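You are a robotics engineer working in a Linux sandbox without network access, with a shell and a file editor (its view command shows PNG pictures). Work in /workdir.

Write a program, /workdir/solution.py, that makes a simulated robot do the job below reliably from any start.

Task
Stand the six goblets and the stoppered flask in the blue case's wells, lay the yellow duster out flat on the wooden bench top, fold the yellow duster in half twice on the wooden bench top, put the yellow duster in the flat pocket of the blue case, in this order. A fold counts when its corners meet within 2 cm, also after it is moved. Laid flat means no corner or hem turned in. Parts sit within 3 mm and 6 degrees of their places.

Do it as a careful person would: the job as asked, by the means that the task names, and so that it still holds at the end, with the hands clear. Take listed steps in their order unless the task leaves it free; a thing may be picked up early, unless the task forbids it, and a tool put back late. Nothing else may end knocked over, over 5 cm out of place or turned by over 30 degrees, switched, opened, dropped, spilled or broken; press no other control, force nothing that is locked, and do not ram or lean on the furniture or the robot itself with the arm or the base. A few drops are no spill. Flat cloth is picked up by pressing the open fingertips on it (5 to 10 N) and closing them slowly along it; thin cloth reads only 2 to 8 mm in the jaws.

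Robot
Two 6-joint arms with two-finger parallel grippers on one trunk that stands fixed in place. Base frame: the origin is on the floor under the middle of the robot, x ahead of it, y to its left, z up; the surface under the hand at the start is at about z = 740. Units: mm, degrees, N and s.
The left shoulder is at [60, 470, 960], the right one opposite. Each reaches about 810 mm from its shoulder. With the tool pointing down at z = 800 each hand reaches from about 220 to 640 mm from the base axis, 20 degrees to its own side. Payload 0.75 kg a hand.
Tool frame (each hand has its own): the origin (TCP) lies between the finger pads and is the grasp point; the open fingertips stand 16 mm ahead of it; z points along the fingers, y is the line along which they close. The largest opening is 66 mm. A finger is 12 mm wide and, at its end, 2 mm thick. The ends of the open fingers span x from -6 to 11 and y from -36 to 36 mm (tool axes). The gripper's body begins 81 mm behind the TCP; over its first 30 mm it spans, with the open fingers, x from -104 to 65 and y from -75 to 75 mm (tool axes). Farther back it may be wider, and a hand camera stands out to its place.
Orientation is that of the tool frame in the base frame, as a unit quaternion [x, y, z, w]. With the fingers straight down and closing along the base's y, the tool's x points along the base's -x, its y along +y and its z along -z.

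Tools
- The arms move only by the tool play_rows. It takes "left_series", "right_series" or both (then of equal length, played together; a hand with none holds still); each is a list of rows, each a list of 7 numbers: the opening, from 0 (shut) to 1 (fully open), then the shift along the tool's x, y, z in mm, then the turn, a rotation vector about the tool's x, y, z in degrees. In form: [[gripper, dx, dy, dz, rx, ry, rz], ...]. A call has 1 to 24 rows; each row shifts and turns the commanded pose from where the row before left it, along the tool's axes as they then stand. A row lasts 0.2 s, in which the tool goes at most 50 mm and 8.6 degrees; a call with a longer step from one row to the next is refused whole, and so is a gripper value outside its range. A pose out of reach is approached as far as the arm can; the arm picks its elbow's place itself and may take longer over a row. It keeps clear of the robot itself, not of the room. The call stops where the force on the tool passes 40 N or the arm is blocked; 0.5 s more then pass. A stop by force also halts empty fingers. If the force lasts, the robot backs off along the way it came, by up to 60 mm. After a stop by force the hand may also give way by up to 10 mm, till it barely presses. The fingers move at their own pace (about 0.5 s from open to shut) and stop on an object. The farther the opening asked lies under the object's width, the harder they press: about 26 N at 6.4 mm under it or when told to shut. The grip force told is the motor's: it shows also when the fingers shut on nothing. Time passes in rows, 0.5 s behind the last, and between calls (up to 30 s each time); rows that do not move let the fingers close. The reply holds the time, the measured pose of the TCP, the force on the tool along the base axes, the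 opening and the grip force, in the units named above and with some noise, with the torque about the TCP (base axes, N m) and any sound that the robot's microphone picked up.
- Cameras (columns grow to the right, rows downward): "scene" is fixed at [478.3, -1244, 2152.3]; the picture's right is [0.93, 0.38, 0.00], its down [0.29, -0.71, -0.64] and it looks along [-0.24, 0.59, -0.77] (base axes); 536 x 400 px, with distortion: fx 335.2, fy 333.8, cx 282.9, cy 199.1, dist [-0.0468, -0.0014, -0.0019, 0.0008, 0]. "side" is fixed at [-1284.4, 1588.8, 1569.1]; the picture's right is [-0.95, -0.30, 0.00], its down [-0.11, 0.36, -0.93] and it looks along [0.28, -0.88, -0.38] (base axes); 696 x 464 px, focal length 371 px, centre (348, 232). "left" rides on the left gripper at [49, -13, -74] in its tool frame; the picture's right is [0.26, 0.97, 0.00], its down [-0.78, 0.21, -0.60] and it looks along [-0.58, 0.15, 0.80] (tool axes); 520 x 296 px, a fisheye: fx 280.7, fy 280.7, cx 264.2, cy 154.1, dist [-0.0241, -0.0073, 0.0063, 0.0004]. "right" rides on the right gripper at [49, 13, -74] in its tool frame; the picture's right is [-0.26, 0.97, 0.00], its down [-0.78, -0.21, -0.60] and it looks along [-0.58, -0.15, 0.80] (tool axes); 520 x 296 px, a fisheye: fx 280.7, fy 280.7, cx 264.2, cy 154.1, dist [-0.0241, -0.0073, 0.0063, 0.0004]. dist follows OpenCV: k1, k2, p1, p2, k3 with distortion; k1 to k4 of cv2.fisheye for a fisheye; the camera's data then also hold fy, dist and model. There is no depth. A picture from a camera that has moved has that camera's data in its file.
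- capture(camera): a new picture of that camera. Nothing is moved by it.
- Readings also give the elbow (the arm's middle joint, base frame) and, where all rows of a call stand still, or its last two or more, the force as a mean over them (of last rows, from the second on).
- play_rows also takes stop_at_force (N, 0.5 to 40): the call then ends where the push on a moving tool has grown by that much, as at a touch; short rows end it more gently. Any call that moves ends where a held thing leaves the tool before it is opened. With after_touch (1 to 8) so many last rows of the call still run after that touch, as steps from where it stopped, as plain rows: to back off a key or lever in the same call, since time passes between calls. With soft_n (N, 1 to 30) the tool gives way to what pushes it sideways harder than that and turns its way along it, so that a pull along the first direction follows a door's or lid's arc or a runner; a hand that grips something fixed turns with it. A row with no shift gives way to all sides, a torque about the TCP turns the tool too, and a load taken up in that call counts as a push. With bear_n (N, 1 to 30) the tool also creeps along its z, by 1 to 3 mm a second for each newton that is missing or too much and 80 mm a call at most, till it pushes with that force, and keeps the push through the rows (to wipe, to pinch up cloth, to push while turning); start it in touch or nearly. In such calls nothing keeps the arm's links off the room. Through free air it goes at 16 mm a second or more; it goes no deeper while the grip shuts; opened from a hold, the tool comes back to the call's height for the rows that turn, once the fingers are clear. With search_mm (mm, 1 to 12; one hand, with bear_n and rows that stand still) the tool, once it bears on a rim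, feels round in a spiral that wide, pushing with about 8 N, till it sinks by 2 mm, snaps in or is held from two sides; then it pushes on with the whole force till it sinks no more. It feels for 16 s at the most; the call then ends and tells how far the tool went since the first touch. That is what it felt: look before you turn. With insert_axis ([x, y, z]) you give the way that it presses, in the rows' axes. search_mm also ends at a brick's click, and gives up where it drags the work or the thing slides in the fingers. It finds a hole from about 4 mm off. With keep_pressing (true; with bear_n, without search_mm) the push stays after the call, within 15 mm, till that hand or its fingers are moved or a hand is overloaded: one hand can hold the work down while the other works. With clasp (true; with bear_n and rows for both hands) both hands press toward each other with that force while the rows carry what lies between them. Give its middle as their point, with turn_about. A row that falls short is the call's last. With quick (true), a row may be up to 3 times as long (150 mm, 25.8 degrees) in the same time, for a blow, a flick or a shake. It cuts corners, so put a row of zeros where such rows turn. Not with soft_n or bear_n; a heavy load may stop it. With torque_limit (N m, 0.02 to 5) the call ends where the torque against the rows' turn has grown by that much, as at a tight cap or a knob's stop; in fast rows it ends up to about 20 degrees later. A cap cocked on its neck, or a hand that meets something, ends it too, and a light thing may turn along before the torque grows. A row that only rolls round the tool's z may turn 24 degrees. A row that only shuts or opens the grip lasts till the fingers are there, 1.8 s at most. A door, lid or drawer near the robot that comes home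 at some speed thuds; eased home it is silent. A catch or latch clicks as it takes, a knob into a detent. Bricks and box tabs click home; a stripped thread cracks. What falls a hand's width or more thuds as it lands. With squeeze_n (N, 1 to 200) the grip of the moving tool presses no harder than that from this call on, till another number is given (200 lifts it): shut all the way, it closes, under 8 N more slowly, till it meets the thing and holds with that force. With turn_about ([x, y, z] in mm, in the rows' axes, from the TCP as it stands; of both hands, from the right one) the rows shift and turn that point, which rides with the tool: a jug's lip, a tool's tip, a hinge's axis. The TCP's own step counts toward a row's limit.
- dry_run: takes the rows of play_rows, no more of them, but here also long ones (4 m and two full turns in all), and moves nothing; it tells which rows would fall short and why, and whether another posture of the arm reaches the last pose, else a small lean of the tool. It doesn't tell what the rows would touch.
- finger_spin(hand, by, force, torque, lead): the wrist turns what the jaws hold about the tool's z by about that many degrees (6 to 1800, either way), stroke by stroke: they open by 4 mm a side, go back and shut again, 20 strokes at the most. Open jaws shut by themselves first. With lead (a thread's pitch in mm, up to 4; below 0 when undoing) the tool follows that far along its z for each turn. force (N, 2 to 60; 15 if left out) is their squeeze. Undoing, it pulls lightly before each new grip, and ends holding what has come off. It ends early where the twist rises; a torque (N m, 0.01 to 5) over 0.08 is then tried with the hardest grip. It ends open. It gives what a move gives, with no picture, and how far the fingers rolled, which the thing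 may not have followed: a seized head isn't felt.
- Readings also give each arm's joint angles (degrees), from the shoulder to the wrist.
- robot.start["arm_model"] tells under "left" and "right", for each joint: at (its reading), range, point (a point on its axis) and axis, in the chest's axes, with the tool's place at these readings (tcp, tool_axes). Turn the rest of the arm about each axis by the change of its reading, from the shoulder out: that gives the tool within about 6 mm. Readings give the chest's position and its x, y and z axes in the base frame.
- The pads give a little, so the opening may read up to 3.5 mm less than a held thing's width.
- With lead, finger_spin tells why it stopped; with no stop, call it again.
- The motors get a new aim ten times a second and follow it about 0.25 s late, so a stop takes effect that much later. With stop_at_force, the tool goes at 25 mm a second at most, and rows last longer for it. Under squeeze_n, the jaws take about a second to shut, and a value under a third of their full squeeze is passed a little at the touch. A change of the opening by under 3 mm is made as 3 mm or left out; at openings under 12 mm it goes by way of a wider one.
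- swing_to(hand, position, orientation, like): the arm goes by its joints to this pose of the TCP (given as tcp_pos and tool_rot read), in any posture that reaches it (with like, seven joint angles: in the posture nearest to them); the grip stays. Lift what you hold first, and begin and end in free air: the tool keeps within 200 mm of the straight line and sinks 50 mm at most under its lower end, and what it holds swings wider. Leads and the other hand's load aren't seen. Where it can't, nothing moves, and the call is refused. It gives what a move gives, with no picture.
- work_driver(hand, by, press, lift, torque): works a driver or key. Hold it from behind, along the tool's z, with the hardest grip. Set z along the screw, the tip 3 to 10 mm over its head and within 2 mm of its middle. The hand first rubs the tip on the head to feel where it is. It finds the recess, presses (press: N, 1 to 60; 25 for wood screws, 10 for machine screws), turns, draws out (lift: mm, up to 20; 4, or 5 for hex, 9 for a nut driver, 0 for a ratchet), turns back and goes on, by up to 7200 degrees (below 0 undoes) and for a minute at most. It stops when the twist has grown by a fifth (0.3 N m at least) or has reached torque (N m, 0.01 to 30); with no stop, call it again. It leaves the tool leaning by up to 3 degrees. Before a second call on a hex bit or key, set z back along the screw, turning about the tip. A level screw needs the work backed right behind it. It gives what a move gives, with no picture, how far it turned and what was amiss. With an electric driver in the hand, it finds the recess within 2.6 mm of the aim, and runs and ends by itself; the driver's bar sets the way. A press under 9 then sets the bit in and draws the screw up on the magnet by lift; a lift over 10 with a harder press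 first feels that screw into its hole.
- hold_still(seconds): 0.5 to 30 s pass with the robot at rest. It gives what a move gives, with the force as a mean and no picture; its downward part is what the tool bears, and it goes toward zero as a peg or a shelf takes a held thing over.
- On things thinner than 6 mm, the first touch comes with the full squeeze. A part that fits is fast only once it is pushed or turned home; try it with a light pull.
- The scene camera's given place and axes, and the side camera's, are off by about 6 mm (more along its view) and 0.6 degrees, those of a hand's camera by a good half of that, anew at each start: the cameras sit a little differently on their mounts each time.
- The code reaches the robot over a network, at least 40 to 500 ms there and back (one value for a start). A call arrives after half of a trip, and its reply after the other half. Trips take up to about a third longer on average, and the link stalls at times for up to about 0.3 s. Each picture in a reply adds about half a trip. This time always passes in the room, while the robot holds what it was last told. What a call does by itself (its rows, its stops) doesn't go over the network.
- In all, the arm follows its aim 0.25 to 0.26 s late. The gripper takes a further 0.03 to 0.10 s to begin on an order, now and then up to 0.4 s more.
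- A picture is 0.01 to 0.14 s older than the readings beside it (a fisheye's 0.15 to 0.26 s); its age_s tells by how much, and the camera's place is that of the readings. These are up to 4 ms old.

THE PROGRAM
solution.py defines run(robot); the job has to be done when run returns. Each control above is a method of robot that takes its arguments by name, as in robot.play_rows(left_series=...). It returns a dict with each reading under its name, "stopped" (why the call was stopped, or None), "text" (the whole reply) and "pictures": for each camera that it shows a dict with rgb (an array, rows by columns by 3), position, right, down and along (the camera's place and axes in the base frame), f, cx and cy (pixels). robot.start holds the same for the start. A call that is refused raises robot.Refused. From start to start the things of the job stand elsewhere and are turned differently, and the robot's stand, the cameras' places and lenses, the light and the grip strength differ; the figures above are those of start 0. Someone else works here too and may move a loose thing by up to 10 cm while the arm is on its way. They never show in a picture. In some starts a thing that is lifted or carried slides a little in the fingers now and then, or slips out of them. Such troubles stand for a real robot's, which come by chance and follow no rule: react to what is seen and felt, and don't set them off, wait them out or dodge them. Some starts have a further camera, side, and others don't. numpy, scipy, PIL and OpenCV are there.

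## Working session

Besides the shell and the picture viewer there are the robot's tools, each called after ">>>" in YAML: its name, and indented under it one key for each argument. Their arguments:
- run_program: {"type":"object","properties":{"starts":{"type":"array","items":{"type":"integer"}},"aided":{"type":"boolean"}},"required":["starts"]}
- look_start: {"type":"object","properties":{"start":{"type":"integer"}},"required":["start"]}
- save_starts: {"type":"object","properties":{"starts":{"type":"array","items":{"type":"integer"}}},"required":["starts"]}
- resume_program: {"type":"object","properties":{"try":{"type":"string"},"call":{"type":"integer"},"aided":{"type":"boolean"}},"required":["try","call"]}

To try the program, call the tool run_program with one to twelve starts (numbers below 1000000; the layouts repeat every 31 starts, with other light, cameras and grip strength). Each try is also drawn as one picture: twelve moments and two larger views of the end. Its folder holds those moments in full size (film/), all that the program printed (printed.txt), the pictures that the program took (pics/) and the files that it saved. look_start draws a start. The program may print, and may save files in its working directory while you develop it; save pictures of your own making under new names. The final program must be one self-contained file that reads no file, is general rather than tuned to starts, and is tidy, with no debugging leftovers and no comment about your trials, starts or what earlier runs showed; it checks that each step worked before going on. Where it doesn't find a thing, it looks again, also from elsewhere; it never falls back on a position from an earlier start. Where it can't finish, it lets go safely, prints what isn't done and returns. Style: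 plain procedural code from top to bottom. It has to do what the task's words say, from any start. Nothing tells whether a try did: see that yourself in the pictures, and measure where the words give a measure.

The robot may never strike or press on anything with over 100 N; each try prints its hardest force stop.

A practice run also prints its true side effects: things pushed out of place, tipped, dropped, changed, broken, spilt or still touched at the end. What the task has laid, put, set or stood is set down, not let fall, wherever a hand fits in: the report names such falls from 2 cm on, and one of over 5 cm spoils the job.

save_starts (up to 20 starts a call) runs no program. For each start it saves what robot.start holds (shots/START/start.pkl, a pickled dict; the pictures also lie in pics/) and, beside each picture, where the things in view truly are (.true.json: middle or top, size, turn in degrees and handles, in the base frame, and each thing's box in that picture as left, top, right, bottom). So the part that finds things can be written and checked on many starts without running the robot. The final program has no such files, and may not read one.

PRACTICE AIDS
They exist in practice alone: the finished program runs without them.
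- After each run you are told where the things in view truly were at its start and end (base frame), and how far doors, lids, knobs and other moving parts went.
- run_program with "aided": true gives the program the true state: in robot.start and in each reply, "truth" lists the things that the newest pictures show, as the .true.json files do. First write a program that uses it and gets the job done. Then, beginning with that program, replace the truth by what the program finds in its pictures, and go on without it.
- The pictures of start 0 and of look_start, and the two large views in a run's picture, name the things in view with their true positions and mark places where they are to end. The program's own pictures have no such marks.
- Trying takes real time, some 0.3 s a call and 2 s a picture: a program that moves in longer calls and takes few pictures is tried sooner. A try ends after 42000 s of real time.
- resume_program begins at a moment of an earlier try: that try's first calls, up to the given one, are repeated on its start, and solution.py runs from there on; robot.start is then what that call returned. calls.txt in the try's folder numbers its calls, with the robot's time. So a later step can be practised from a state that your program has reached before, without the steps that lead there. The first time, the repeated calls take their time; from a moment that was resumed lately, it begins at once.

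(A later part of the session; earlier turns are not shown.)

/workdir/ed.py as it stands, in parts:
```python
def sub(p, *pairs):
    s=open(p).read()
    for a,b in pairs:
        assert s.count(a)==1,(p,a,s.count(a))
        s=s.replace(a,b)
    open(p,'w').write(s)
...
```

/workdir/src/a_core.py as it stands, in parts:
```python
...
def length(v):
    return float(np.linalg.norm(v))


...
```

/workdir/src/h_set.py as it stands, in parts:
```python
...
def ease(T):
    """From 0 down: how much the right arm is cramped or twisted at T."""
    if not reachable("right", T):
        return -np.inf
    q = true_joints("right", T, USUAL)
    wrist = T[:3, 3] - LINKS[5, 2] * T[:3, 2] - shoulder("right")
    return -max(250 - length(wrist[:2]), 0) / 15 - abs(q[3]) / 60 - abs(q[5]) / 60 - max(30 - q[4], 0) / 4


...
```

```bash
cd /workdir; cat src/g_set_see.py | sed -n 150,300p
```

```text
        weights = np.concatenate([edge[4] for edge in edges])
        pixel = np.concatenate([np.full(len(points), 1 / pixels_a_mm(view, M[:3, 3])) for view, points, *_ in edges])
        J = np.stack([(misses(M) - misses(nudged(M, 0.01 * e))) / 0.01 for e in np.eye(6)], 1)
        scale = np.maximum(0.25 + 0.3 * pixel, within / 3.5)
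        for _ in range(6):
            miss = misses(M)
            w = weights / (1 + (miss / scale) ** 2) / (2 * scale) ** 2
            M = nudged(M, np.linalg.solve(J.T @ (w[:, None] * J) + prior, J.T @ (w * miss) + prior @ gap(guess @ centre, M)))
        share = float(weights[np.abs(misses(M)) < 0.4 + 0.6 * pixel].sum() / expected)
    return M @ inverse(centre), share


def support(spot):
    """The height of what lies under a spot."""
    x, y, _ = carry(inverse(WORLD["case"]), [spot[0], spot[1], 0])
    if abs(x) < 155 and abs(y) < 100:
        return POCKET if x < 30 else INSERT
    x, y, _ = carry(inverse(WORLD["board"]), [spot[0], spot[1], 0])
    return BOARD if abs(x) < 166 and -294 < y < 108 else BENCH


def standing(spot, level=None):
    return pose([spot[0], spot[1], support(spot) if level is None else level])


UPRIGHT = (5, 5, 0.3, 0.3, 0.3, 0.3)


def brass_spots(views, level, radius):
    """The places on a level where all pictures show a patch of brass that wide, the best first."""
    grid = carry(WORLD["board"], level_grid(-215, 290, -430, 110, level, 2.0))
    seen = np.array([sample(brassiness(view), project(view, grid), np.nan) for view in views])
    total, count = np.nansum(seen, axis=0), np.float32((~np.isnan(seen)).sum(0))
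    inner, outer = (cv2.filter2D(total, -1, kernel) / (cv2.filter2D(count, -1, kernel) + 0.3 * kernel.sum())
                    for kernel in (np.float32(disk(int(r / 2))) for r in (radius, 1.7 * radius)))
    score, spots = inner - outer, []
    while score.max() > 0.12 and len(spots) < 14:
        spots.append(grid[np.unravel_index(score.argmax(), score.shape)])
        score[np.linalg.norm(grid - spots[-1], axis=-1) < 22] = 0
    return spots


def leave_out(views, things):
    """From now on, pay no heed to the pixels of these things in the pictures."""
    for view in views:
        view["brass"] = np.where(thing_shadow(view, things), np.nan, brassiness(view)).astype(np.float32)


def resting_poses(kind, spot):
    """The ways a thing can lie, or the stopper stand, with its brass about a spot."""
    level = support(spot)
    if length((spot - carry(WORLD["board"], [*BLOCK, 0]))[:2]) < 20:
        return [standing(carry(WORLD["board"], [*BLOCK, 0]), level + 2)] * (kind == "stopper")
    rests = dict(goblet=[(88, 8, 15.2)], stopper=[(90, 19, 11), (117, 19, 11)])[kind]
    poses = [pose([spot[0], spot[1], level + height], turn(2, yaw) @ turn(1, tilt)) @ pose(-along * UP)
             for tilt, along, height in rests for yaw in range(0, 360, 15)]
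    return poses + [standing(spot)] * (kind == "stopper")


def match_thing(views, kind, poses, reach=12.0):
    """Of these poses, shifted along the bench, the one whose brass outline suits the pictures best."""
    shifts = level_grid(-reach, reach + 1, -reach, reach + 1, 0, 1.5).reshape(-1, 3)
    best = (0.0, None)
    for T in poses:
        total, count = np.zeros(len(shifts)), np.zeros(len(shifts))
        for view in views:
            _, at, n, golden = edges_in_view(view, kind, T)
            middle = middle_of(kind, T)
            moved = at[golden] + (project(view, middle + shifts) - project(view, middle))[:, None]
            step = max(1.4 * pixels_a_mm(view, middle), 1.5) * n[golden]
            brass = brassiness(view)
            contrast = sample(brass, moved - step, np.nan) - sample(brass, moved + step, np.nan)
            total += np.nansum(contrast, axis=1)
            count += (~np.isnan(contrast)).sum(1)
        score = total / (count + 8)
        best = max(best, (score.max(), shifted(T, shifts[score.argmax()])), key=lambda entry: entry[0])
    return best


def find_standing(views):
    """The goblets and the flask that stand outside the wells."""
    things = []
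    for kind, level, radius in (("goblet", BOARD + 56, 16), ("flask", BOARD + 103, 12)):
        for spot in brass_spots(views, level, radius):
            T, share = fit_thing(views, kind, standing(spot), UPRIGHT, 7.0)
            dev_print(" ", kind, spot.round(), T[:3, 3].round(1), round(share, 2))  #DEV
            if share > 0.33 and all(length((T - other["T"])[:2, 3]) > 25 for other in things):
                things.append(dict(kind=kind, T=T, share=share))
        leave_out(views, things)
    return things


LOOSE = (5, 5, 1.5, 6, 6, 10)


def fit_resting(views, kind, spot, reach=12.0):
    """The pose of a stopper, or of a goblet on its side, about a spot; with the share of its edges that fit."""
    score, T = match_thing(views, kind, resting_poses(kind, spot), reach)
    if T is None:
        return None, 0.0
    T = shifted(T, (support(middle_of(kind, T)) - support(spot)) * UP)
    T, share = fit_thing(views, kind, T, UPRIGHT if T[2, 2] > 0.9 else LOOSE)
    dev_print("  resting", kind, spot.round(), round(score, 2), middle_of(kind, T).round(1), T[:3, 2].round(2).tolist(), round(share, 2))  #DEV
    return T, (share + score) / 2


def find_resting(views, missing):
    """The likeliest of what lies about for the missing kinds; less likely where a close look found nothing."""
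    things = []
    for spot in brass_spots(views, BOARD + 8, 10)[:7]:
        share, kind, T = max(((fit[1], kind, fit[0]) for kind in set(missing) for fit in [fit_resting(views, kind, spot)]),
                             key=lambda entry: entry[0])
        if share > 0.4:
            share -= 0.15 * sum(length(middle_of(kind, T) - miss) < 15 for miss in WORLD["misses"])
            things.append(dict(kind=kind, T=T, share=share))
            leave_out(views, things[-1:])
    things.sort(key=lambda thing: -thing["share"])
    return [thing for kind in set(missing) for thing in [t for t in things if t["kind"] == kind][:missing.count(kind)]]


PLACES = [("goblet", well) for well in GOBLET_WELLS] + [("flask", FLASK_WELL)]
PLUGGED = pose(95 * UP)          # the stopper's pose in the flask's frame


def well_pose(well):
    return pose(carry(WORLD["case"], [*well, WELL_FLOOR]))


def found_at(views, kind, place, T):
    """The thing that stands in a place with the pose T, or on its edge; `home` tells whether it sits right."""
    (low, low_share), (high, high_share) = (fit_thing(views, kind, shifted(T, height * UP), (2, 2, 0.8, 5, 5, 1), 5.0)
                                            for height in (0, 10))
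    off = gap(low @ pose(HEIGHT[kind] / 2 * UP), T @ pose(HEIGHT[kind] / 2 * UP))
    felt = place in WORLD["seated"]
    home = low_share > high_share - 0.1 * felt and (felt or length(off[:2]) < 2.5 and length(off[3:5]) < 5)
    dev_print("  place", place, "%.2f/%.2f" % (low_share, high_share), low_share > 0.2 and off.round(1), "%.1f,%.0f" % (length(off[:2]), length(off[3:5])))  #DEV
    if max(low_share, high_share) < (0.3 if felt else 0.38):
        return []
    return [dict(kind=kind, T=T if home else low if low_share > high_share else high, share=1.0, place=place, home=home)]


def find_set(views):
    """All things of the set that these pictures show."""
    things = [thing for kind, well in PLACES for thing in found_at(views, kind, well, well_pose(well))]
    for flask in [thing for thing in things if thing["kind"] == "flask"]:
        things += found_at(views, "stopper", "mouth", flask["T"] @ PLUGGED)
    leave_out(views, things)
    things += find_standing(views)
    kinds = [thing["kind"] for thing in things]
    missing = ["goblet"] * (6 - kinds.count("goblet")) + ["stopper"] * (1 - kinds.count("stopper"))
    return things + (find_resting(views, missing) if missing else [])
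```

```bash
cd /workdir; grep -h "place mouth" runs/0[3-7]*/log.txt | cut -c1-120 | awk '{print}' | tail -50; for r in runs/075*; do echo $r; grep "place mouth\|SET DONE" $r/log.txt; done
```

```text
[195 344s]   place mouth 0.30/0.15 [-1.4  0.1 -0.1  3.2 -1.1  0. ] 1.4,3
[203 355s]   place mouth 0.30/0.12 [-1.3  0.2 -0.   2.  -1.2 -0. ] 1.3,2
[233 404s]   place mouth 0.50/0.29 [-0.7 -0.4  0.2  3.5  6.  -0. ] 0.8,7
[147 250s]   place mouth 0.38/0.26 [-1.  -0.1  0.2  3.3 -1.7  0. ] 1.0,4
[165 344s]   place mouth 0.30/0.17 [-1.  -0.2 -0.4  1.3 -7.  -0. ] 1.0,7
[180 383s]   place mouth 0.32/0.16 [-0.7 -0.2 -0.4  1.9 -5.3 -0. ] 0.7,6
[212 450s]   place mouth 0.46/0.22 [-1.6  0.8  0.4 -1.4 -1.4  0. ] 1.8,2
[154 302s]   place mouth 0.33/0.16 [-0.9  0.2 -0.   4.6 -3.3 -0. ] 0.9,6
[182 356s]   place mouth 0.51/0.22 [ 0.7 -0.1  0.5 -1.6  1.2 -0. ] 0.7,2
[180 346s]   place mouth 0.35/0.15 [-1.8  0.8 -0.   5.3 -1.6  0. ] 2.0,6
[205 387s]   place mouth 0.57/0.21 [-0.6  0.9 -0.1  2.8  0.9  0. ] 1.1,3
[173 271s]   place mouth 0.37/0.20 [-1.2 -0.   0.1  1.7 -2.2  0. ] 1.2,3
[194 306s]   place mouth 0.39/0.20 [-1.  -0.  -0.   3.3 -2.7  0. ] 1.0,4
[173 293s]   place mouth 0.35/0.14 [-0.8  0.  -0.1  0.5 -2.7 -0. ] 0.8,3
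[199 330s]   place mouth 0.70/0.32 [ 0.5  0.3  0.3 -0.9  2.6  0. ] 0.6,3
[167 318s]   place mouth 0.35/0.17 [-0.8  0.  -0.2 -0.3 -3.3 -0. ] 0.8,3
[193 365s]   place mouth 0.64/0.53 [-0.2 -0.2 -0.3  5.5  3.3  0. ] 0.3,6
[212 397s]   place mouth 0.64/0.51 [ 0.5 -0.2 -0.  -1.2  3.9 -0. ] 0.5,4
[232 441s]   place mouth 0.62/0.37 [-0.1  0.1  0.3  0.5  5.  -0. ] 0.2,5
runs/075_start1
[173 271s]   place mouth 0.37/0.20 [-1.2 -0.   0.1  1.7 -2.2  0. ] 1.2,3
[194 306s]   place mouth 0.39/0.20 [-1.  -0.  -0.   3.3 -2.7  0. ] 1.0,4
[195 308s] SET DONE
runs/075_start20
[173 293s]   place mouth 0.35/0.14 [-0.8  0.  -0.1  0.5 -2.7 -0. ] 0.8,3
[199 330s]   place mouth 0.70/0.32 [ 0.5  0.3  0.3 -0.9  2.6  0. ] 0.6,3
[200 332s] SET DONE
runs/075_start22
[167 318s]   place mouth 0.35/0.17 [-0.8  0.  -0.2 -0.3 -3.3 -0. ] 0.8,3
[193 365s]   place mouth 0.64/0.53 [-0.2 -0.2 -0.3  5.5  3.3  0. ] 0.3,6
[212 397s]   place mouth 0.64/0.51 [ 0.5 -0.2 -0.  -1.2  3.9 -0. ] 0.5,4
[232 441s]   place mouth 0.62/0.37 [-0.1  0.1  0.3  0.5  5.  -0. ] 0.2,5
[233 444s] SET DONE
```

```bash
cd /workdir; sed -n 1,260p src/a_core.py
```

```text
from itertools import combinations, product

import cv2
import numpy as np
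from scipy.ndimage import gaussian_filter1d, maximum_filter1d
from scipy.spatial.distance import cdist
from scipy.spatial.transform import Rotation

# Lengths are in mm and angles in degrees. Heights count from the bench top = BENCH.
BENCH, BOARD, POCKET, INSERT, RIM = 740.0, 752.0, 756.0, 778.5, 782.0
BENCH_EDGE = 232.0               # x of the bench's near edge
SIDE = {"left": 1, "right": -1}
OTHER = {"left": "right", "right": "left"}
FULL = 66.0                      # largest opening
TIP = 16.0                       # fingertips ahead of the TCP
UP = np.array([0.0, 0.0, 1.0])

ARM = {"left": {}, "right": {}}  # what is known of each arm
WORLD = {}                       # the robot, the case's pose, the things found


class Trouble(Exception):
    """A step has not worked."""


# ---------------------------------------------------------------- poses

def turn(axis, angle):
    """Rotation about the x (0), y (1) or z (2) axis."""
    c, s = np.cos(np.radians(angle)), np.sin(np.radians(angle))
    i, j = (axis + 1) % 3, (axis + 2) % 3
    R = np.eye(3)
    R[i, i], R[j, j], R[i, j], R[j, i] = c, c, -s, s
    return R


def spin(vector):
    return cv2.Rodrigues(np.radians(np.asarray(vector, float)))[0]


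def spin_of(R):
    return Rotation.from_matrix(R).as_rotvec(degrees=True)


def pose(position, R=None):
    T = np.eye(4)
    T[:3, 3] = position
    if R is not None:
        T[:3, :3] = R
    return T


def inverse(T):
    return pose(-T[:3, :3].T @ T[:3, 3], T[:3, :3].T)


def carry(T, points):
    return np.asarray(points, float) @ T[:3, :3].T + T[:3, 3]


def shifted(T, shift):
    return pose(T[:3, 3] + shift, T[:3, :3])


def nudged(T, x):
    """T shifted by x[:3] and turned about its own origin by x[3:], in world axes."""
    return pose(T[:3, 3] + x[:3], spin(x[3:6]) @ T[:3, :3])


def gap(A, B):
    """The nudge that takes B to A."""
    return np.r_[A[:3, 3] - B[:3, 3], spin_of(A[:3, :3] @ B[:3, :3].T)]


def unit(v):
    v = np.asarray(v, float)
    return v / (np.linalg.norm(v, axis=-1, keepdims=True) + 1e-12)


def length(v):
    return float(np.linalg.norm(v))


def heading(v):
    return float(np.degrees(np.arctan2(v[1], v[0])))


def toward(angle):
    return turn(2, angle)[:, 0]


def wrapped(angle):
    return (angle + 180.0) % 360.0 - 180.0


def aimed(yaw, tilt=0.0):
    """Fingers down, tilted forward by tilt; the camera looks toward yaw."""
    return turn(2, yaw) @ turn(1, 180.0 - tilt)


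# ---------------------------------------------------------------- arm model

LINKS = np.array([[0, 0, 0], [60, 0, 299.85], [0, 0, 300], [0, 0, 0], [0, 0, 0], [0, 0, 199.8]])
JOINT_AXES = (2, 1, 1, 2, 1, 2)
JOINT_LOW = np.array([-170, -95, 32, -165, -98, -168])
JOINT_HIGH = np.array([170, 68, 172, 165, 121, 168])
USUAL = np.array([0, 0, 0, 0, 90, 0])                # a wrist that points the fingers down
STIFFNESS = np.array([50, 270, 250, 80, 45, 12])     # of the joints, N m per radian
# Unknown errors of an arm: base (6), joint zeros (6), sag (4), camera mount (6), and their spread.
ERROR_SPREAD = np.array([7, 7, 4, .5, .5, .5, 1.2, 1, 1, 2.5, 2.5, 2.5, .06, .15, .5, .5,
                         2, 2, 2, .35, .35, .35])


def shoulder(hand):
    return np.array([60.0, 470.0 * SIDE[hand], 960.0])


def bearing(hand, point):
    return heading(np.asarray(point)[:2] - shoulder(hand)[:2])


def chain(hand, q):
    """Tool pose, joint places and joint axes at joint angles q."""
    p, R, places, axes = shoulder(hand), np.eye(3), [], []
    for k, link, angle in zip(JOINT_AXES, LINKS, q):
        sign = -SIDE[hand] if k == 2 else 1
        places.append(p)
        axes.append(sign * R[:, k])
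        R = R @ turn(k, sign * angle)
        p = p + R @ link
    return pose(p, R), np.array(places), np.array(axes)


def joints_for(hand, T, near):
    """Joint angles for pose T, elbow up and nearest to `near`; None beyond the arm's length."""
    s = -SIDE[hand]
    w = T[:3, 3] - LINKS[5, 2] * T[:3, 2] - shoulder(hand)
    upper, fore, d = length(LINKS[1]), LINKS[2, 2], length(w)
    if not 60 < d < upper + fore:
        return None
    crank = np.degrees(np.arctan2(LINKS[1, 0], LINKS[1, 2]))
    bend = np.degrees(np.arccos((d * d - upper ** 2 - fore ** 2) / (2 * upper * fore)))
    rise = np.degrees(np.arccos((d * d + upper ** 2 - fore ** 2) / (2 * upper * d)))
    q1 = np.degrees(np.arctan2(np.hypot(w[0], w[1]), w[2])) - rise - crank
    q2 = bend + crank
    M = (turn(2, heading(w)) @ turn(1, q1 + q2)).T @ T[:3, :3]
    pitch = np.degrees(np.arccos(np.clip(M[2, 2], -1, 1)))
    a, c = heading(M[:2, 2]), heading([-M[2, 0], M[2, 1]])
    both = [np.array([s * heading(w), q1, q2, s * wrapped(a + f), p, s * wrapped(c + f)])
            for f, p in ((0, pitch), (180, -pitch))]
    return min(both, key=lambda q: abs(q[3] - near[3]) + abs(q[4] - near[4]))


def gravity_load(hand, q):
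    """Rough torque of the arm's own weight on each joint, N m."""
    T, places, axes = chain(hand, q)
    masses = (((places[1] + places[2]) / 2, 0.8, 2), ((places[2] + places[4]) / 2, 0.9, 4),
              (places[4] + 70 * T[:3, 2], 0.9, 6))
    load = np.zeros(6)
    for centre, kg, n in masses:
        arm = centre - places[:n]
        load[:n] += 0.00981 * kg * (axes[:n, 1] * arm[:, 0] - axes[:n, 0] * arm[:, 1])
    return load


def joint_errors(hand, q, errors):
    return errors[6:12] + np.r_[0, errors[12:16], 0] * gravity_load(hand, q)


def base_error(hand, errors):
    R = spin(errors[3:6])
    return pose(shoulder(hand) + errors[:3] - R @ shoulder(hand), R)


def true_tool(hand, q):
    errors = ARM[hand]["errors"]
    return base_error(hand, errors) @ chain(hand, q + joint_errors(hand, q, errors))[0]


def true_joints(hand, T, near):
    """Motor angles that truly bring the tool to T; None if it is out of the arm's range."""
    errors = ARM[hand]["errors"]
    real = joints_for(hand, inverse(base_error(hand, errors)) @ T, near)
    if real is None:
        return None
    q = real - joint_errors(hand, real - errors[6:12], errors)
    return q if np.all((q > JOINT_LOW) & (q < JOINT_HIGH)) else None


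def reachable(hand, T):
    """Whether the arm reaches T with its wrist bent the usual way."""
    q = true_joints(hand, T, USUAL)
    return q is not None and q[4] > 12 and abs(q[3]) < 125


def first_reachable(hand, poses):
    return next((T for T in poses if reachable(hand, T)), None)


def raised(hand, T, height):
    """T lifted by `height`, and leaning away from the shoulder as far as the reach needs."""
    axis = toward(bearing(hand, T[:3, 3]) - 90)
    for lean in range(0, 90, 2):
        higher = nudged(T, np.r_[0, 0, height, lean * axis])
        if reachable(hand, higher):
            return higher
    return T


def mount(hand):
    """The camera's pose in the tool frame."""
    return nudged(ARM[hand]["mount"], ARM[hand]["errors"][16:])


def tool(hand):
    return true_tool(hand, ARM[hand]["q"])


def camera_model(hand, q):
    """The camera's pose at q, and how it changes with each of the arm's errors."""
    errors = ARM[hand]["errors"]
    B = base_error(hand, errors)
    T, places, axes = chain(hand, q + joint_errors(hand, q, errors))
    T, places, axes = B @ T, carry(B, places), axes @ B[:3, :3].T
    C = T @ mount(hand)
    J = np.zeros((6, 22))
    J[:3, :3] = np.eye(3)
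    J[:, 3:6] = np.vstack([np.radians(np.cross(np.eye(3), C[:3, 3] - shoulder(hand))).T, np.eye(3)])
    J[:, 6:12] = np.vstack([np.radians(np.cross(axes, C[:3, 3] - places)).T, axes.T])
    J[:, 12:16] = J[:, 7:11] * gravity_load(hand, q)[1:5]
    J[:3, 16:19] = J[3:, 19:] = T[:3, :3]
    return C, J


def fit_errors(hand):
    """Fit the arm's errors to all camera poses measured so far."""
    arm = ARM[hand]
    for _ in range(3 if len(arm["sightings"]) < 8 else 1):
        H, b = arm["prior"].copy(), arm["prior"] @ (arm["prior_mean"] - arm["errors"])
        for q, seen, weight in arm["sightings"]:
            C, J = camera_model(hand, q)
            miss = gap(seen, C)
            trust = 1.0 if len(arm["sightings"]) < 6 else 1 / (1 + miss @ weight @ miss / 30)
            H += trust * J.T @ weight @ J
            b += trust * J.T @ weight @ miss
        arm["doubt"] = np.linalg.inv(H)
        arm["errors"] = arm["errors"] + arm["doubt"] @ b


# ---------------------------------------------------------------- moving

def read_pose(reply, hand):
    return pose(reply[hand + "_tcp_pos"], Rotation.from_quat(reply[hand + "_tool_rot"]).as_matrix())


def take_readings(reply):
    for hand, arm in ARM.items():
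        told = np.array(reply[hand + "_joint angles"])[[0, 1, 3, 4, 5, 6]]
        q = joints_for(hand, read_pose(reply, hand), told)
        arm["q"] = q if q is not None and np.abs(q - told).max() < 1.0 else told
```

```bash
cd /workdir; python3 - <<'E'
from ed import sub
sub("src/g_set_see.py", ("if max(low_share, high_share) < (0.3 if felt else 0.38):", 'if max(low_share, high_share) < (0.3 if felt else 0.45 if place == "mouth" else 0.38):'))
sub("src/h_set.py", ("""    return -max(250 - length(wrist[:2]), 0) / 15 - abs(q[3]) / 60 - abs(q[5]) / 60 - max(30 - q[4], 0) / 4
""", """    limits = max(250 - length(wrist[:2]), 0) / 15 + max(44 - q[2], 0) / 2 + max(30 - q[4], 0) / 4
    return -limits - abs(q[3]) / 60 - abs(q[5]) / 60
"""), ("how much the right arm is cramped or twisted at T", "how much the right arm is cramped, stretched or twisted at T"))
E
awk '/MARK set7/,/SET DONE/' runs/075_start22/log.txt | grep -v "case [0-9]" | cut -c1-160 | head -90
```

```text
[168 324s] MARK set7 call 168
[168 324s] plan 14.7 ['stopper', (array([ 524., -406.,  784.]), 12, 15), (array([ 564., -131.,  895.]), 36, 15)]
[168 324s] travel at 843 rows 1 11 2
[171 329s]   resting stopper [ 523. -407.  771.] 0.68 [ 522.9 -406.2  771.6] [0.0, 0.0, 1.0] 0.72
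[171 329s] take stopper [-0.3  0.4 -0.3 -0.   0.1  0. ] 0.8
[173 333s]  at [ 0.5 -0.   0.1 -0.1 -0.1 -0.3]
[174 334s]  shut 20.4 [ 1.6  0.9  0.3  0.  -0.1  0.2]
[174 334s] travel at 819 rows 3 12 2
[176 338s] held [-0.3 -1.1  0.5 -1.   0.3 -0. ] 0.49
[176 338s]  flask [ 0.7  0.9  0.5 -0.2  0.2 -0. ] 0.93
[176 338s]  side 210 aim [1.  1.2 0.5] 0 0
[177 342s]  down [-2.5  0.7  3.4] [ 7.2  5.5 12.6] 20.4
[178 343s] press [ 0.7 -0.4  1.5  0.1 -0.3 -0. ] F [ 7.2  4.4 13.4] 20.4
[179 345s] press [-0.6 -1.1  0.6  0.   0.1  0.1] F [ 1.7  0.7 14.3] 20.4
[180 346s] press [-1.1 -1.4 -0.8 -0.4  0.3  0. ] F [ 7.6  5.  19.1] 20.4
[181 347s] press [-1.4 -1.8 -2.6 -0.4  0.4 -0. ] F [ 1.9  1.4 21.3] 20.4
[182 349s] press [-1.4 -1.8 -4.3 -0.3  0.5  0.1] F [ 1.8  0.6 25.5] 20.4
[185 353s] travel at 943 rows 1 5 2
[193 365s]   place (118, 72) 0.68/0.32 [-2.5 -1.1 -0.9 -0.9  5.8  0. ] 2.8,6
[193 365s]   place (60, 72) 0.54/0.39 [-1.2 -2.1 -1.  -3.6  3.4  0. ] 2.5,5
[193 365s]   place (60, 24) 0.60/0.43 [-0.4 -1.9 -0.9 -2.4  3.9 -0. ] 2.0,5
[193 365s]   place (118, -72) 0.61/0.31 [-1.1 -0.3 -0.8 -0.1  2.8  0. ] 1.1,3
[193 365s]   place (60, -24) 0.46/0.49 [ 0.4  0.3 -0.2 -0.8  0.5 -0. ] 0.5,1
[193 365s]   place (60, -72) 0.02/0.01 False 0.4,0
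[193 365s]   place (118, 0) 0.54/0.49 [ 0.1  0.1  0.6 -0.6  0.6  0. ] 0.2,1
[193 365s]   place mouth 0.64/0.53 [-0.2 -0.2 -0.3  5.5  3.3  0. ] 0.3,6
[193 365s]   goblet [ 664. -367.  808.] [ 671.7 -371.8  740.1] 0.08
[193 365s]   goblet [ 661. -345.  808.] [ 659.1 -348.9  740. ] 0.06
[193 365s]   goblet [ 376. -287.  808.] [ 377.6 -288.   752. ] 0.15
[193 365s]   flask [ 380. -281.  855.] [ 379.8 -281.9  752. ] 0.19
[193 365s]   flask [ 629. -335.  855.] [ 629.1 -335.8  740. ] 0.08
[193 365s]   resting goblet [ 699. -336.  760.] 0.34 [ 703.3 -359.5  756.1] [0.08, -1.0, 0.0] 0.25
[193 365s]   resting goblet [ 697. -196.  760.] 0.04 [ 693.6 -206.   756. ] [-0.5, -0.87, 0.03] 0.0
[193 365s]   resting goblet [ 698. -368.  760.] 0.31 [ 704.8 -393.   755.3] [0.18, -0.98, -0.0] 0.22
[193 365s]   resting goblet [ 362. -293.  760.] 0.41 [ 357.5 -269.4  768. ] [-0.42, 0.91, -0.01] 0.29
[193 365s]   resting goblet [ 720. -422.  760.] 0.42 [ 734.8 -439.8  754.7] [0.68, -0.73, 0.11] 0.28
[193 365s]   resting goblet [ 700. -390.  760.] 0.29 [ 706.5 -394.7  755.7] [0.43, -0.9, 0.07] 0.2
[194 368s] MARK set8 call 194
[194 368s] travel at 1017 rows 1 7 2
[212 397s]   place (118, 72) 0.61/0.37 [-1.1 -0.4 -0.7 -1.3  1.2  0. ] 1.2,2
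[212 397s]   place (60, 72) 0.61/0.36 [ 0.  -0.7 -1.1 -2.4  1.   0. ] 0.7,3
[212 397s]   place (60, 24) 0.46/0.40 [ 0.7 -0.3  0.4 -1.1  0.6 -0. ] 0.7,1
[212 397s]   place (118, -72) 0.59/0.42 [ 0.5 -0.4 -0.5 -0.4  0.9  0. ] 0.6,1
[212 397s]   place (60, -24) 0.51/0.37 [ 0.7  0.2 -0.1 -0.5  0.6 -0. ] 0.8,1
[212 397s]   place (60, -72) 0.02/0.01 False 1.0,3
[212 397s]   place (118, 0) 0.64/0.51 [ 0.6  0.2  0.4 -0.5  0.6  0. ] 0.6,1
[212 397s]   place mouth 0.64/0.51 [ 0.5 -0.2 -0.  -1.2  3.9 -0. ] 0.5,4
[212 397s]   goblet [ 664. -371.  808.] [ 666.9 -375.   740. ] 0.04
[212 397s]   goblet [ 655. -351.  808.] [ 660.5 -349.3  740. ] 0.05
[212 397s]   flask [ 627. -337.  855.] [ 629.2 -336.8  740. ] 0.06
[212 397s]   resting goblet [ 699. -334.  760.] 0.29 [ 707.4 -356.1  755.6] [0.53, -0.85, -0.01] 0.18
[212 397s]   resting goblet [ 699. -366.  760.] 0.3 [ 706.3 -386.4  754.3] [0.14, -0.99, 0.1] 0.21
[212 397s]   resting goblet [ 366. -291.  760.] 0.53 [ 389.4 -295.1  768.5] [0.98, -0.18, -0.01] 0.52
[212 397s]   resting goblet [ 697. -196.  760.] 0.05 [ 702.8 -215.7  756. ] [0.26, -0.97, 0.03] 0.0
[212 397s]   resting goblet [ 702. -414.  760.] 0.33 [ 737.8 -417.   755.2] [1.0, -0.04, 0.04] 0.24
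[212 397s]   resting goblet [ 700. -390.  760.] 0.27 [ 703.  -365.1  755.1] [-0.03, 1.0, 0.02] 0.18
[213 404s] MARK set9 call 213
[213 404s] plan 12.1 ['goblet', (array([ 412., -299.,  771.]), -10, 40), (array([ 503., -205.,  821.]), 72, 50)]
[213 404s] travel at 822 rows 1 10 2
[216 410s]   resting goblet [ 368. -291.  769.] 0.44 [ 349.2 -305.2  768. ] [-0.71, -0.7, 0.01] 0.35
[216 410s] take goblet [-0.7  1.5 -0.1  0.1  0.7 -1.2] 0.42
[218 414s]  at [-0.1 -1.  -0.1 -0.2 -0.1 -0. ]
[219 416s]  shut 31.8 [ 0.  -0.5 -0.1 -0.1 -0.1 -0.1]
[219 416s] travel at 835 rows 5 17 2
[221 421s] held [ 1.4  1.   0.3 -0.3 -0.5 -0. ] 0.48
[221 421s]  side 300 aim [-0.2  0.  -0.4] 0 0
[222 426s]  down [0.4 0.4 0.5] [10.8  3.5 -5.8] 31.8
[224 429s] travel at 865 rows 1 10 2
[232 441s]   place (118, 72) 0.62/0.28 [-1.7 -0.8 -0.9 -1.2  3.   0. ] 1.9,3
[232 441s]   place (60, 72) 0.54/0.28 [-1.  -1.7 -1.1 -3.6  2.6 -0. ] 2.0,4
[232 441s]   place (60, 24) 0.53/0.42 [-0.9 -2.5 -0.9 -4.2  3.9  0. ] 2.6,6
[232 441s]   place (118, -72) 0.64/0.41 [-0.6 -0.1 -0.8  0.3  2.3  0. ] 0.6,2
[232 441s]   place (60, -24) 0.46/0.41 [-1.7 -1.2 -1.  -2.   4.7 -0. ] 2.1,5
[232 441s]   place (60, -72) 0.48/0.24 [-0.8 -1.4 -0.7 -0.6  1.4  0. ] 1.6,1
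[232 441s]   place (118, 0) 0.58/0.48 [ 0.6  0.4  0.4 -0.5  0.2  0. ] 0.7,0
[232 441s]   place mouth 0.62/0.37 [-0.1  0.1  0.3  0.5  5.  -0. ] 0.2,5
[232 441s]   goblet [ 659. -357.  808.] [ 658.2 -353.2  740. ] 0.05
[232 441s]   flask [ 625. -331.  855.] [ 628.2 -335.1  740. ] 0.08
[232 441s]   flask [ 609. -173.  855.] [ 616.1 -171.9  752. ] 0.09
[233 444s] MARK set10 call 233
[233 444s] SET DONE
```

```bash
cd /workdir; cat src/e_cloth.py
```

```text
# ---------------------------------------------------------------- handling the duster

DUSTER = 278.0                   # length of its sides
PINCH_OPENING = 36.0
POCKET_MIDDLE = np.array([-60.5, 0.0, POCKET])       # in the case's frame
POCKET_SIZE = np.array([181.0, 192.0])


def tip_of(hand):
    return carry(tool(hand), FINGERTIP)


def yaw_of(hand):
    return heading(tool(hand)[:2, 1]) - 90


def nearest_yaw(hand, spot, pleat):
    """Of the two yaws that make a pleat along `pleat`, the one that twists the wrist less."""
    ahead = bearing(hand, spot)
    return ahead + wrapped(2 * (pleat - ahead)) / 2


def tool_at(tip, yaw, tilt, roll=0.0):
    R = aimed(yaw, tilt) @ turn(2, roll)
    return pose(np.asarray(tip) - R @ FINGERTIP, R)


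def stance(T):
    """A pose as the fingertips' place, its yaw, its tilt and its roll."""
    tilt = np.degrees(np.arccos(np.clip(-T[2, 2], -1, 1)))
    yaw = heading(T[:, 2]) if tilt > 20 else heading(T[:, 1]) - 90
    return np.r_[carry(T, FINGERTIP), wrapped(yaw), tilt, heading(aimed(yaw, tilt).T @ T[:3, 0])]


def wheel(A, B):
    """Poses from A to B with the fingertips going straight, while yaw, tilt and roll each change evenly."""
    return [tool_at(s[:3], *s[3:]) for s in np.linspace(stance(A), stance(B), 25)[1:]]


def tips_at(hand, spot, height, yaw, tilt=0.0):
    """The pose with the fingertips `height` over a spot of the bench, tilted as far as the reach needs."""
    for t in np.arange(tilt, 91, 2.0):
        T = tool_at((spot[0], spot[1], BENCH + height), yaw, t)
        if reachable(hand, T) and reachable(hand, shifted(T, 8 * toward(bearing(hand, spot)))):
            return T
    return None


def leaning(hand, spot, height, yaw):
    """As tips_at, but leaning away from the shoulder whatever the yaw."""
    ahead = bearing(hand, spot)
    for lean in np.arange(0, 91, 2.0):
        T = tool_at((spot[0], spot[1], BENCH + height), ahead, lean, ahead - yaw)
        if reachable(hand, T) and reachable(hand, shifted(T, 8 * toward(ahead))):
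            return T
    return None


def held_at(hand, spot, height, yaw, tilt=34.0):
    """The pose for holding cloth over a spot: at `height`, or as much higher as the case needs.

    The right hand is tilted by at least `tilt`, which keeps its bracket from the left hand."""
    ahead = bearing(hand, spot)
    if hand == "right":
        slack = np.interp(length(np.asarray(spot) - shoulder(hand)[:2]), (660, 750), (28, 3)) * np.interp(height, (420, 600), (1, 0))
        yaw = np.clip(yaw, ahead - slack, ahead + slack)
    for more in range(0, 150, 5):
        T = tips_at(hand, spot, height + more, yaw, tilt) if hand == "right" else leaning(hand, spot, height + more, yaw)
        if T is not None and clearance(hand, T, 0) > 9:
            return T
    return None


def board_side():
    """How far to the left the board reaches."""
    return float(carry(WORLD["board"], [[-165, 107, 0], [165, 107, 0]])[:, 1].max())


def holds_cloth(hand):
    return ARM[hand]["grip"] == 0 and ARM[hand]["width"] > 0.7


def lead(tracks, speed=20.0, **options):
    """Lead the hands through their lists of poses in one smooth move, and check that they keep their hold."""
    paths, poses = {hand: [] for hand in tracks}, {hand: tool(hand) for hand in tracks}
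    holders = [hand for hand in ARM if holds_cloth(hand)]
    for goals in zip(*tracks.values()):
        goals = dict(zip(tracks, goals))
        if any(T is None or true_joints(hand, T, USUAL) is None for hand, T in goals.items()):
            raise Trouble("the duster is out of reach")
        n = max(len(line(poses[hand], T, speed)) for hand, T in goals.items())
        for hand, T in goals.items():
            q = paths[hand][-1] if paths[hand] else ARM[hand]["q"]
            paths[hand] += (joint_path(hand, line(poses[hand], T, n=n), q)
                            or list(np.linspace(q, true_joints(hand, T, q), n + 1)[1:]))
        poses = goals
    why = follow(paths, **options)
    if holders and (why or not all(map(holds_cloth, holders))):
        raise Trouble(why or "the duster slipped out")


def pocket_places(points):
    """Places as they lie from the pocket's middle, along the case's axes."""
    return (points - carry(WORLD["case"], POCKET_MIDDLE)[:2]) @ WORLD["case"][:2, :2]


def pinch_pose(hand, spot, yaw):
    """The pose for a pinch, on the bench or in the pocket, if the arm reaches it and keeps clear there."""
    packed = np.all(np.abs(pocket_places(spot)) < POCKET_SIZE / 2)
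    T = tips_at(hand, spot, POCKET + 8 - BENCH if packed else 4, yaw)
    if T is None or T[2, 2] > -0.7 or clearance(hand, shifted(T, (4 if packed else -4) * UP), PINCH_OPENING) < 7:
        return None
    return T


def downward(T, force):
    return dict(bear_n=force, insert_axis=(T[:3, :3].T @ -UP).tolist())


def press_on(hand, T):
    """Set the open fingertips on the cloth and keep them pressing there."""
    far = length(tool(hand)[:2, 3] - T[:2, 3]) > 60
    if (far and go(hand, raised(hand, T, np.clip(tool(hand)[2, 3] - T[2, 3], 60, 170)), grip=PINCH_OPENING)
            or go(hand, raised(hand, T, 40), grip=PINCH_OPENING) or move(hand, T, speed=14)):
        raise Trouble("the way to the duster is not free")
    play({hand: still_rows(hand, 6)}, keep_pressing=True, **downward(T, 6))
    dev_print("pinch", hand, carry(T, FINGERTIP).round(), "yaw", round(yaw_of(hand)), "tilt", round(np.degrees(np.arccos(-T[2, 2]))), "down", gap(tool(hand), T).round(1), ARM[hand]["force"])  #DEV


def gather(hand, T):
    """Close the pressing fingertips along the cloth and lift a little. Tells whether they hold it."""
    for _ in range(3):
        widths = np.r_[np.arange(ARM[hand]["width"] - 4, 0, -4), 0, 0, 0]
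        if not play({hand: [[w / FULL, 0.05 * (-1) ** k, 0, 0, 0, 0, 0] for k, w in enumerate(widths)]}, **downward(T, 6)):
            break
    ARM[hand]["grip"] = 0.0
    move(hand, raised(hand, T, 14), speed=12)
    anchor(hand)
    dev_print(" width", ARM[hand]["width"])  #DEV
    return holds_cloth(hand)


def pinch(hand, T):
    press_on(hand, T)
    return gather(hand, T)


def let_go(hands, rise=70.0):
    for hand in hands:
        ARM[hand]["grip"] = 30.0
    play({hand: still_rows(hand, 2) for hand in hands})
    lead({hand: [raised(hand, tool(hand), rise)] for hand in hands}, speed=18)


def drag(spot, shift, swivel=0.0, opening=56.0, across=False, back=0.0):
    """Press the left fingertips on the cloth and draw it along the bench, turning it by `swivel`, and then `back` a little."""
    yaw = nearest_yaw("left", spot, (90 if across else heading(shift)) - swivel / 2)
    T, end = pinch_pose("left", spot, yaw), pinch_pose("left", spot + shift, yaw + swivel)
    if T is None or end is None:
        return False
    go("left", raised("left", T, 45), grip=opening)
    move("left", T, speed=14)
    press = downward(T, 3)
    trace("left", [T] * 5 + line(T, end, n=int(min(max(length(shift) / 10, abs(swivel) / 4) + 1, 17))), rest=1, **press)
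    dev_print("drag", np.round(spot), np.round(shift), round(swivel), "miss", gap(tool("left"), end).round(1), ARM["left"]["force"])  #DEV
    miss = gap(end, tool("left")) * (1, 1, 0, 0, 0, 1)
    if length(miss[:2]) > 5:
        trace("left", line(tool("left"), nudged(tool("left"), 0.7 * miss), n=3), rest=1, **press)
        dev_print(" then", gap(tool("left"), end).round(1), ARM["left"]["force"])  #DEV
    if back:
        trace("left", line(tool("left"), shifted(tool("left"), -back * np.r_[unit(shift), 0]), n=4), rest=1, **press)
    move("left", raised("left", tool("left"), 45), speed=16)
    anchor("left")
    return True


def slide(shape, shift, swivel):
    """Shift and turn the flat duster, pulling it where it follows by itself."""
    middle, way = shape["middle"], unit(shift)
    aside = np.clip(107 ** 2 * np.radians(swivel) / max(length(shift), 1), -85, 85) * np.array([way[1], -way[0]])
    for ahead, share in product((135, 110, 85, 65, 45, 25, 0), (1, 0.6, 0.2)):
        arm = ahead * way + share * aside
        moved = shift + turn(2, swivel)[:2, :2] @ arm - arm
        if (depth_in(shape, middle + arm) > 36 and min(0, moved[0]) + (middle + arm)[0] > BENCH_EDGE + 25
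                and drag(middle + arm, moved, swivel)):
            return


def stretch():
    """Draw the left hand outward till the cloth between the hands is taut; returns the span."""
    for _ in range(3):
        before = tip_of("left")
        outward = unit((before - tip_of("right")) * [1, 1, 0])
        play({"left": still_rows("left", 16)}, bear_n=2, insert_axis=(tool("left")[:3, :3].T @ outward).tolist())
        dev_print("stretch", (tip_of("left") - before).round(1), "span", round(length(tip_of("left") - tip_of("right"))), [(ARM[h]["width"], ARM[h]["force"]) for h in ARM])  #DEV
        if length(tip_of("left") - before) < 25:
            break
    span = length(tip_of("left") - tip_of("right"))
    lead({"left": [shifted(tool("left"), -12 * outward)]})
    anchor("left")
    return span


def clamp(hand):
    ARM[hand]["grip"] = 0.0
    play({hand: [[width / FULL, 0, 0, 0, 0, 0, 0] for width in (54, 42, 30, 18, 6, 0, 0)]})
    return holds_cloth(hand)


def free_middle():
    """The middle of the free part of the bench."""
    return np.array([420.0, board_side() + 225])


def point_down(hand):
    """Bring a hand, however its wrist is turned, to its own side of the free bench with the fingers slanting down."""
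    spot = (320, board_side() + 30) if hand == "right" else (350, board_side() + 330)
    goal = held_at(hand, spot, 400, -90 * SIDE[hand])
    for _ in range(3):
        anchor(hand)
        if not follow({hand: joint_path(hand, wheel(tool(hand), goal)) or joint_line(hand, true_joints(hand, goal, USUAL))}):
            return


def withdraw(hand):
    """Open a hand wherever it is, and take it up and aside."""
    set_grip(hand, 40 if tip_of(hand)[2] < RIM + 30 else FULL)
    if tool(hand)[2, 2] > 0:
        point_down(hand)
    elif tip_of(hand)[2] < 950:
        go(hand, raised(hand, tool(hand), 960 - tip_of(hand)[2]))
    park(hand)


def put_duster_down():
    """Whichever hand holds the duster lowers it onto the bench; both hands go clear."""
    holder = next((hand for hand in ARM if holds_cloth(hand)), "left")
    withdraw(OTHER[holder])
    x, y, z = tip_of(holder)
    if holds_cloth(holder) and (z > BENCH + 45 or y < board_side() or x < BENCH_EDGE + 30):
        if z < BENCH + 330:
            go(holder, raised(holder, tool(holder), BENCH + 330 - z))
        point_down(holder)
        stations = ((360, 250, 360), (420, 240, 200), (520, 220, 40)) if holder == "left" else ((290, 100, 360), (320, 90, 180), (370, 60, 50))
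        for x, y, height in stations:
            go(holder, held_at(holder, (x, board_side() + y), height, -75 * SIDE[holder]))
    withdraw(holder)
```

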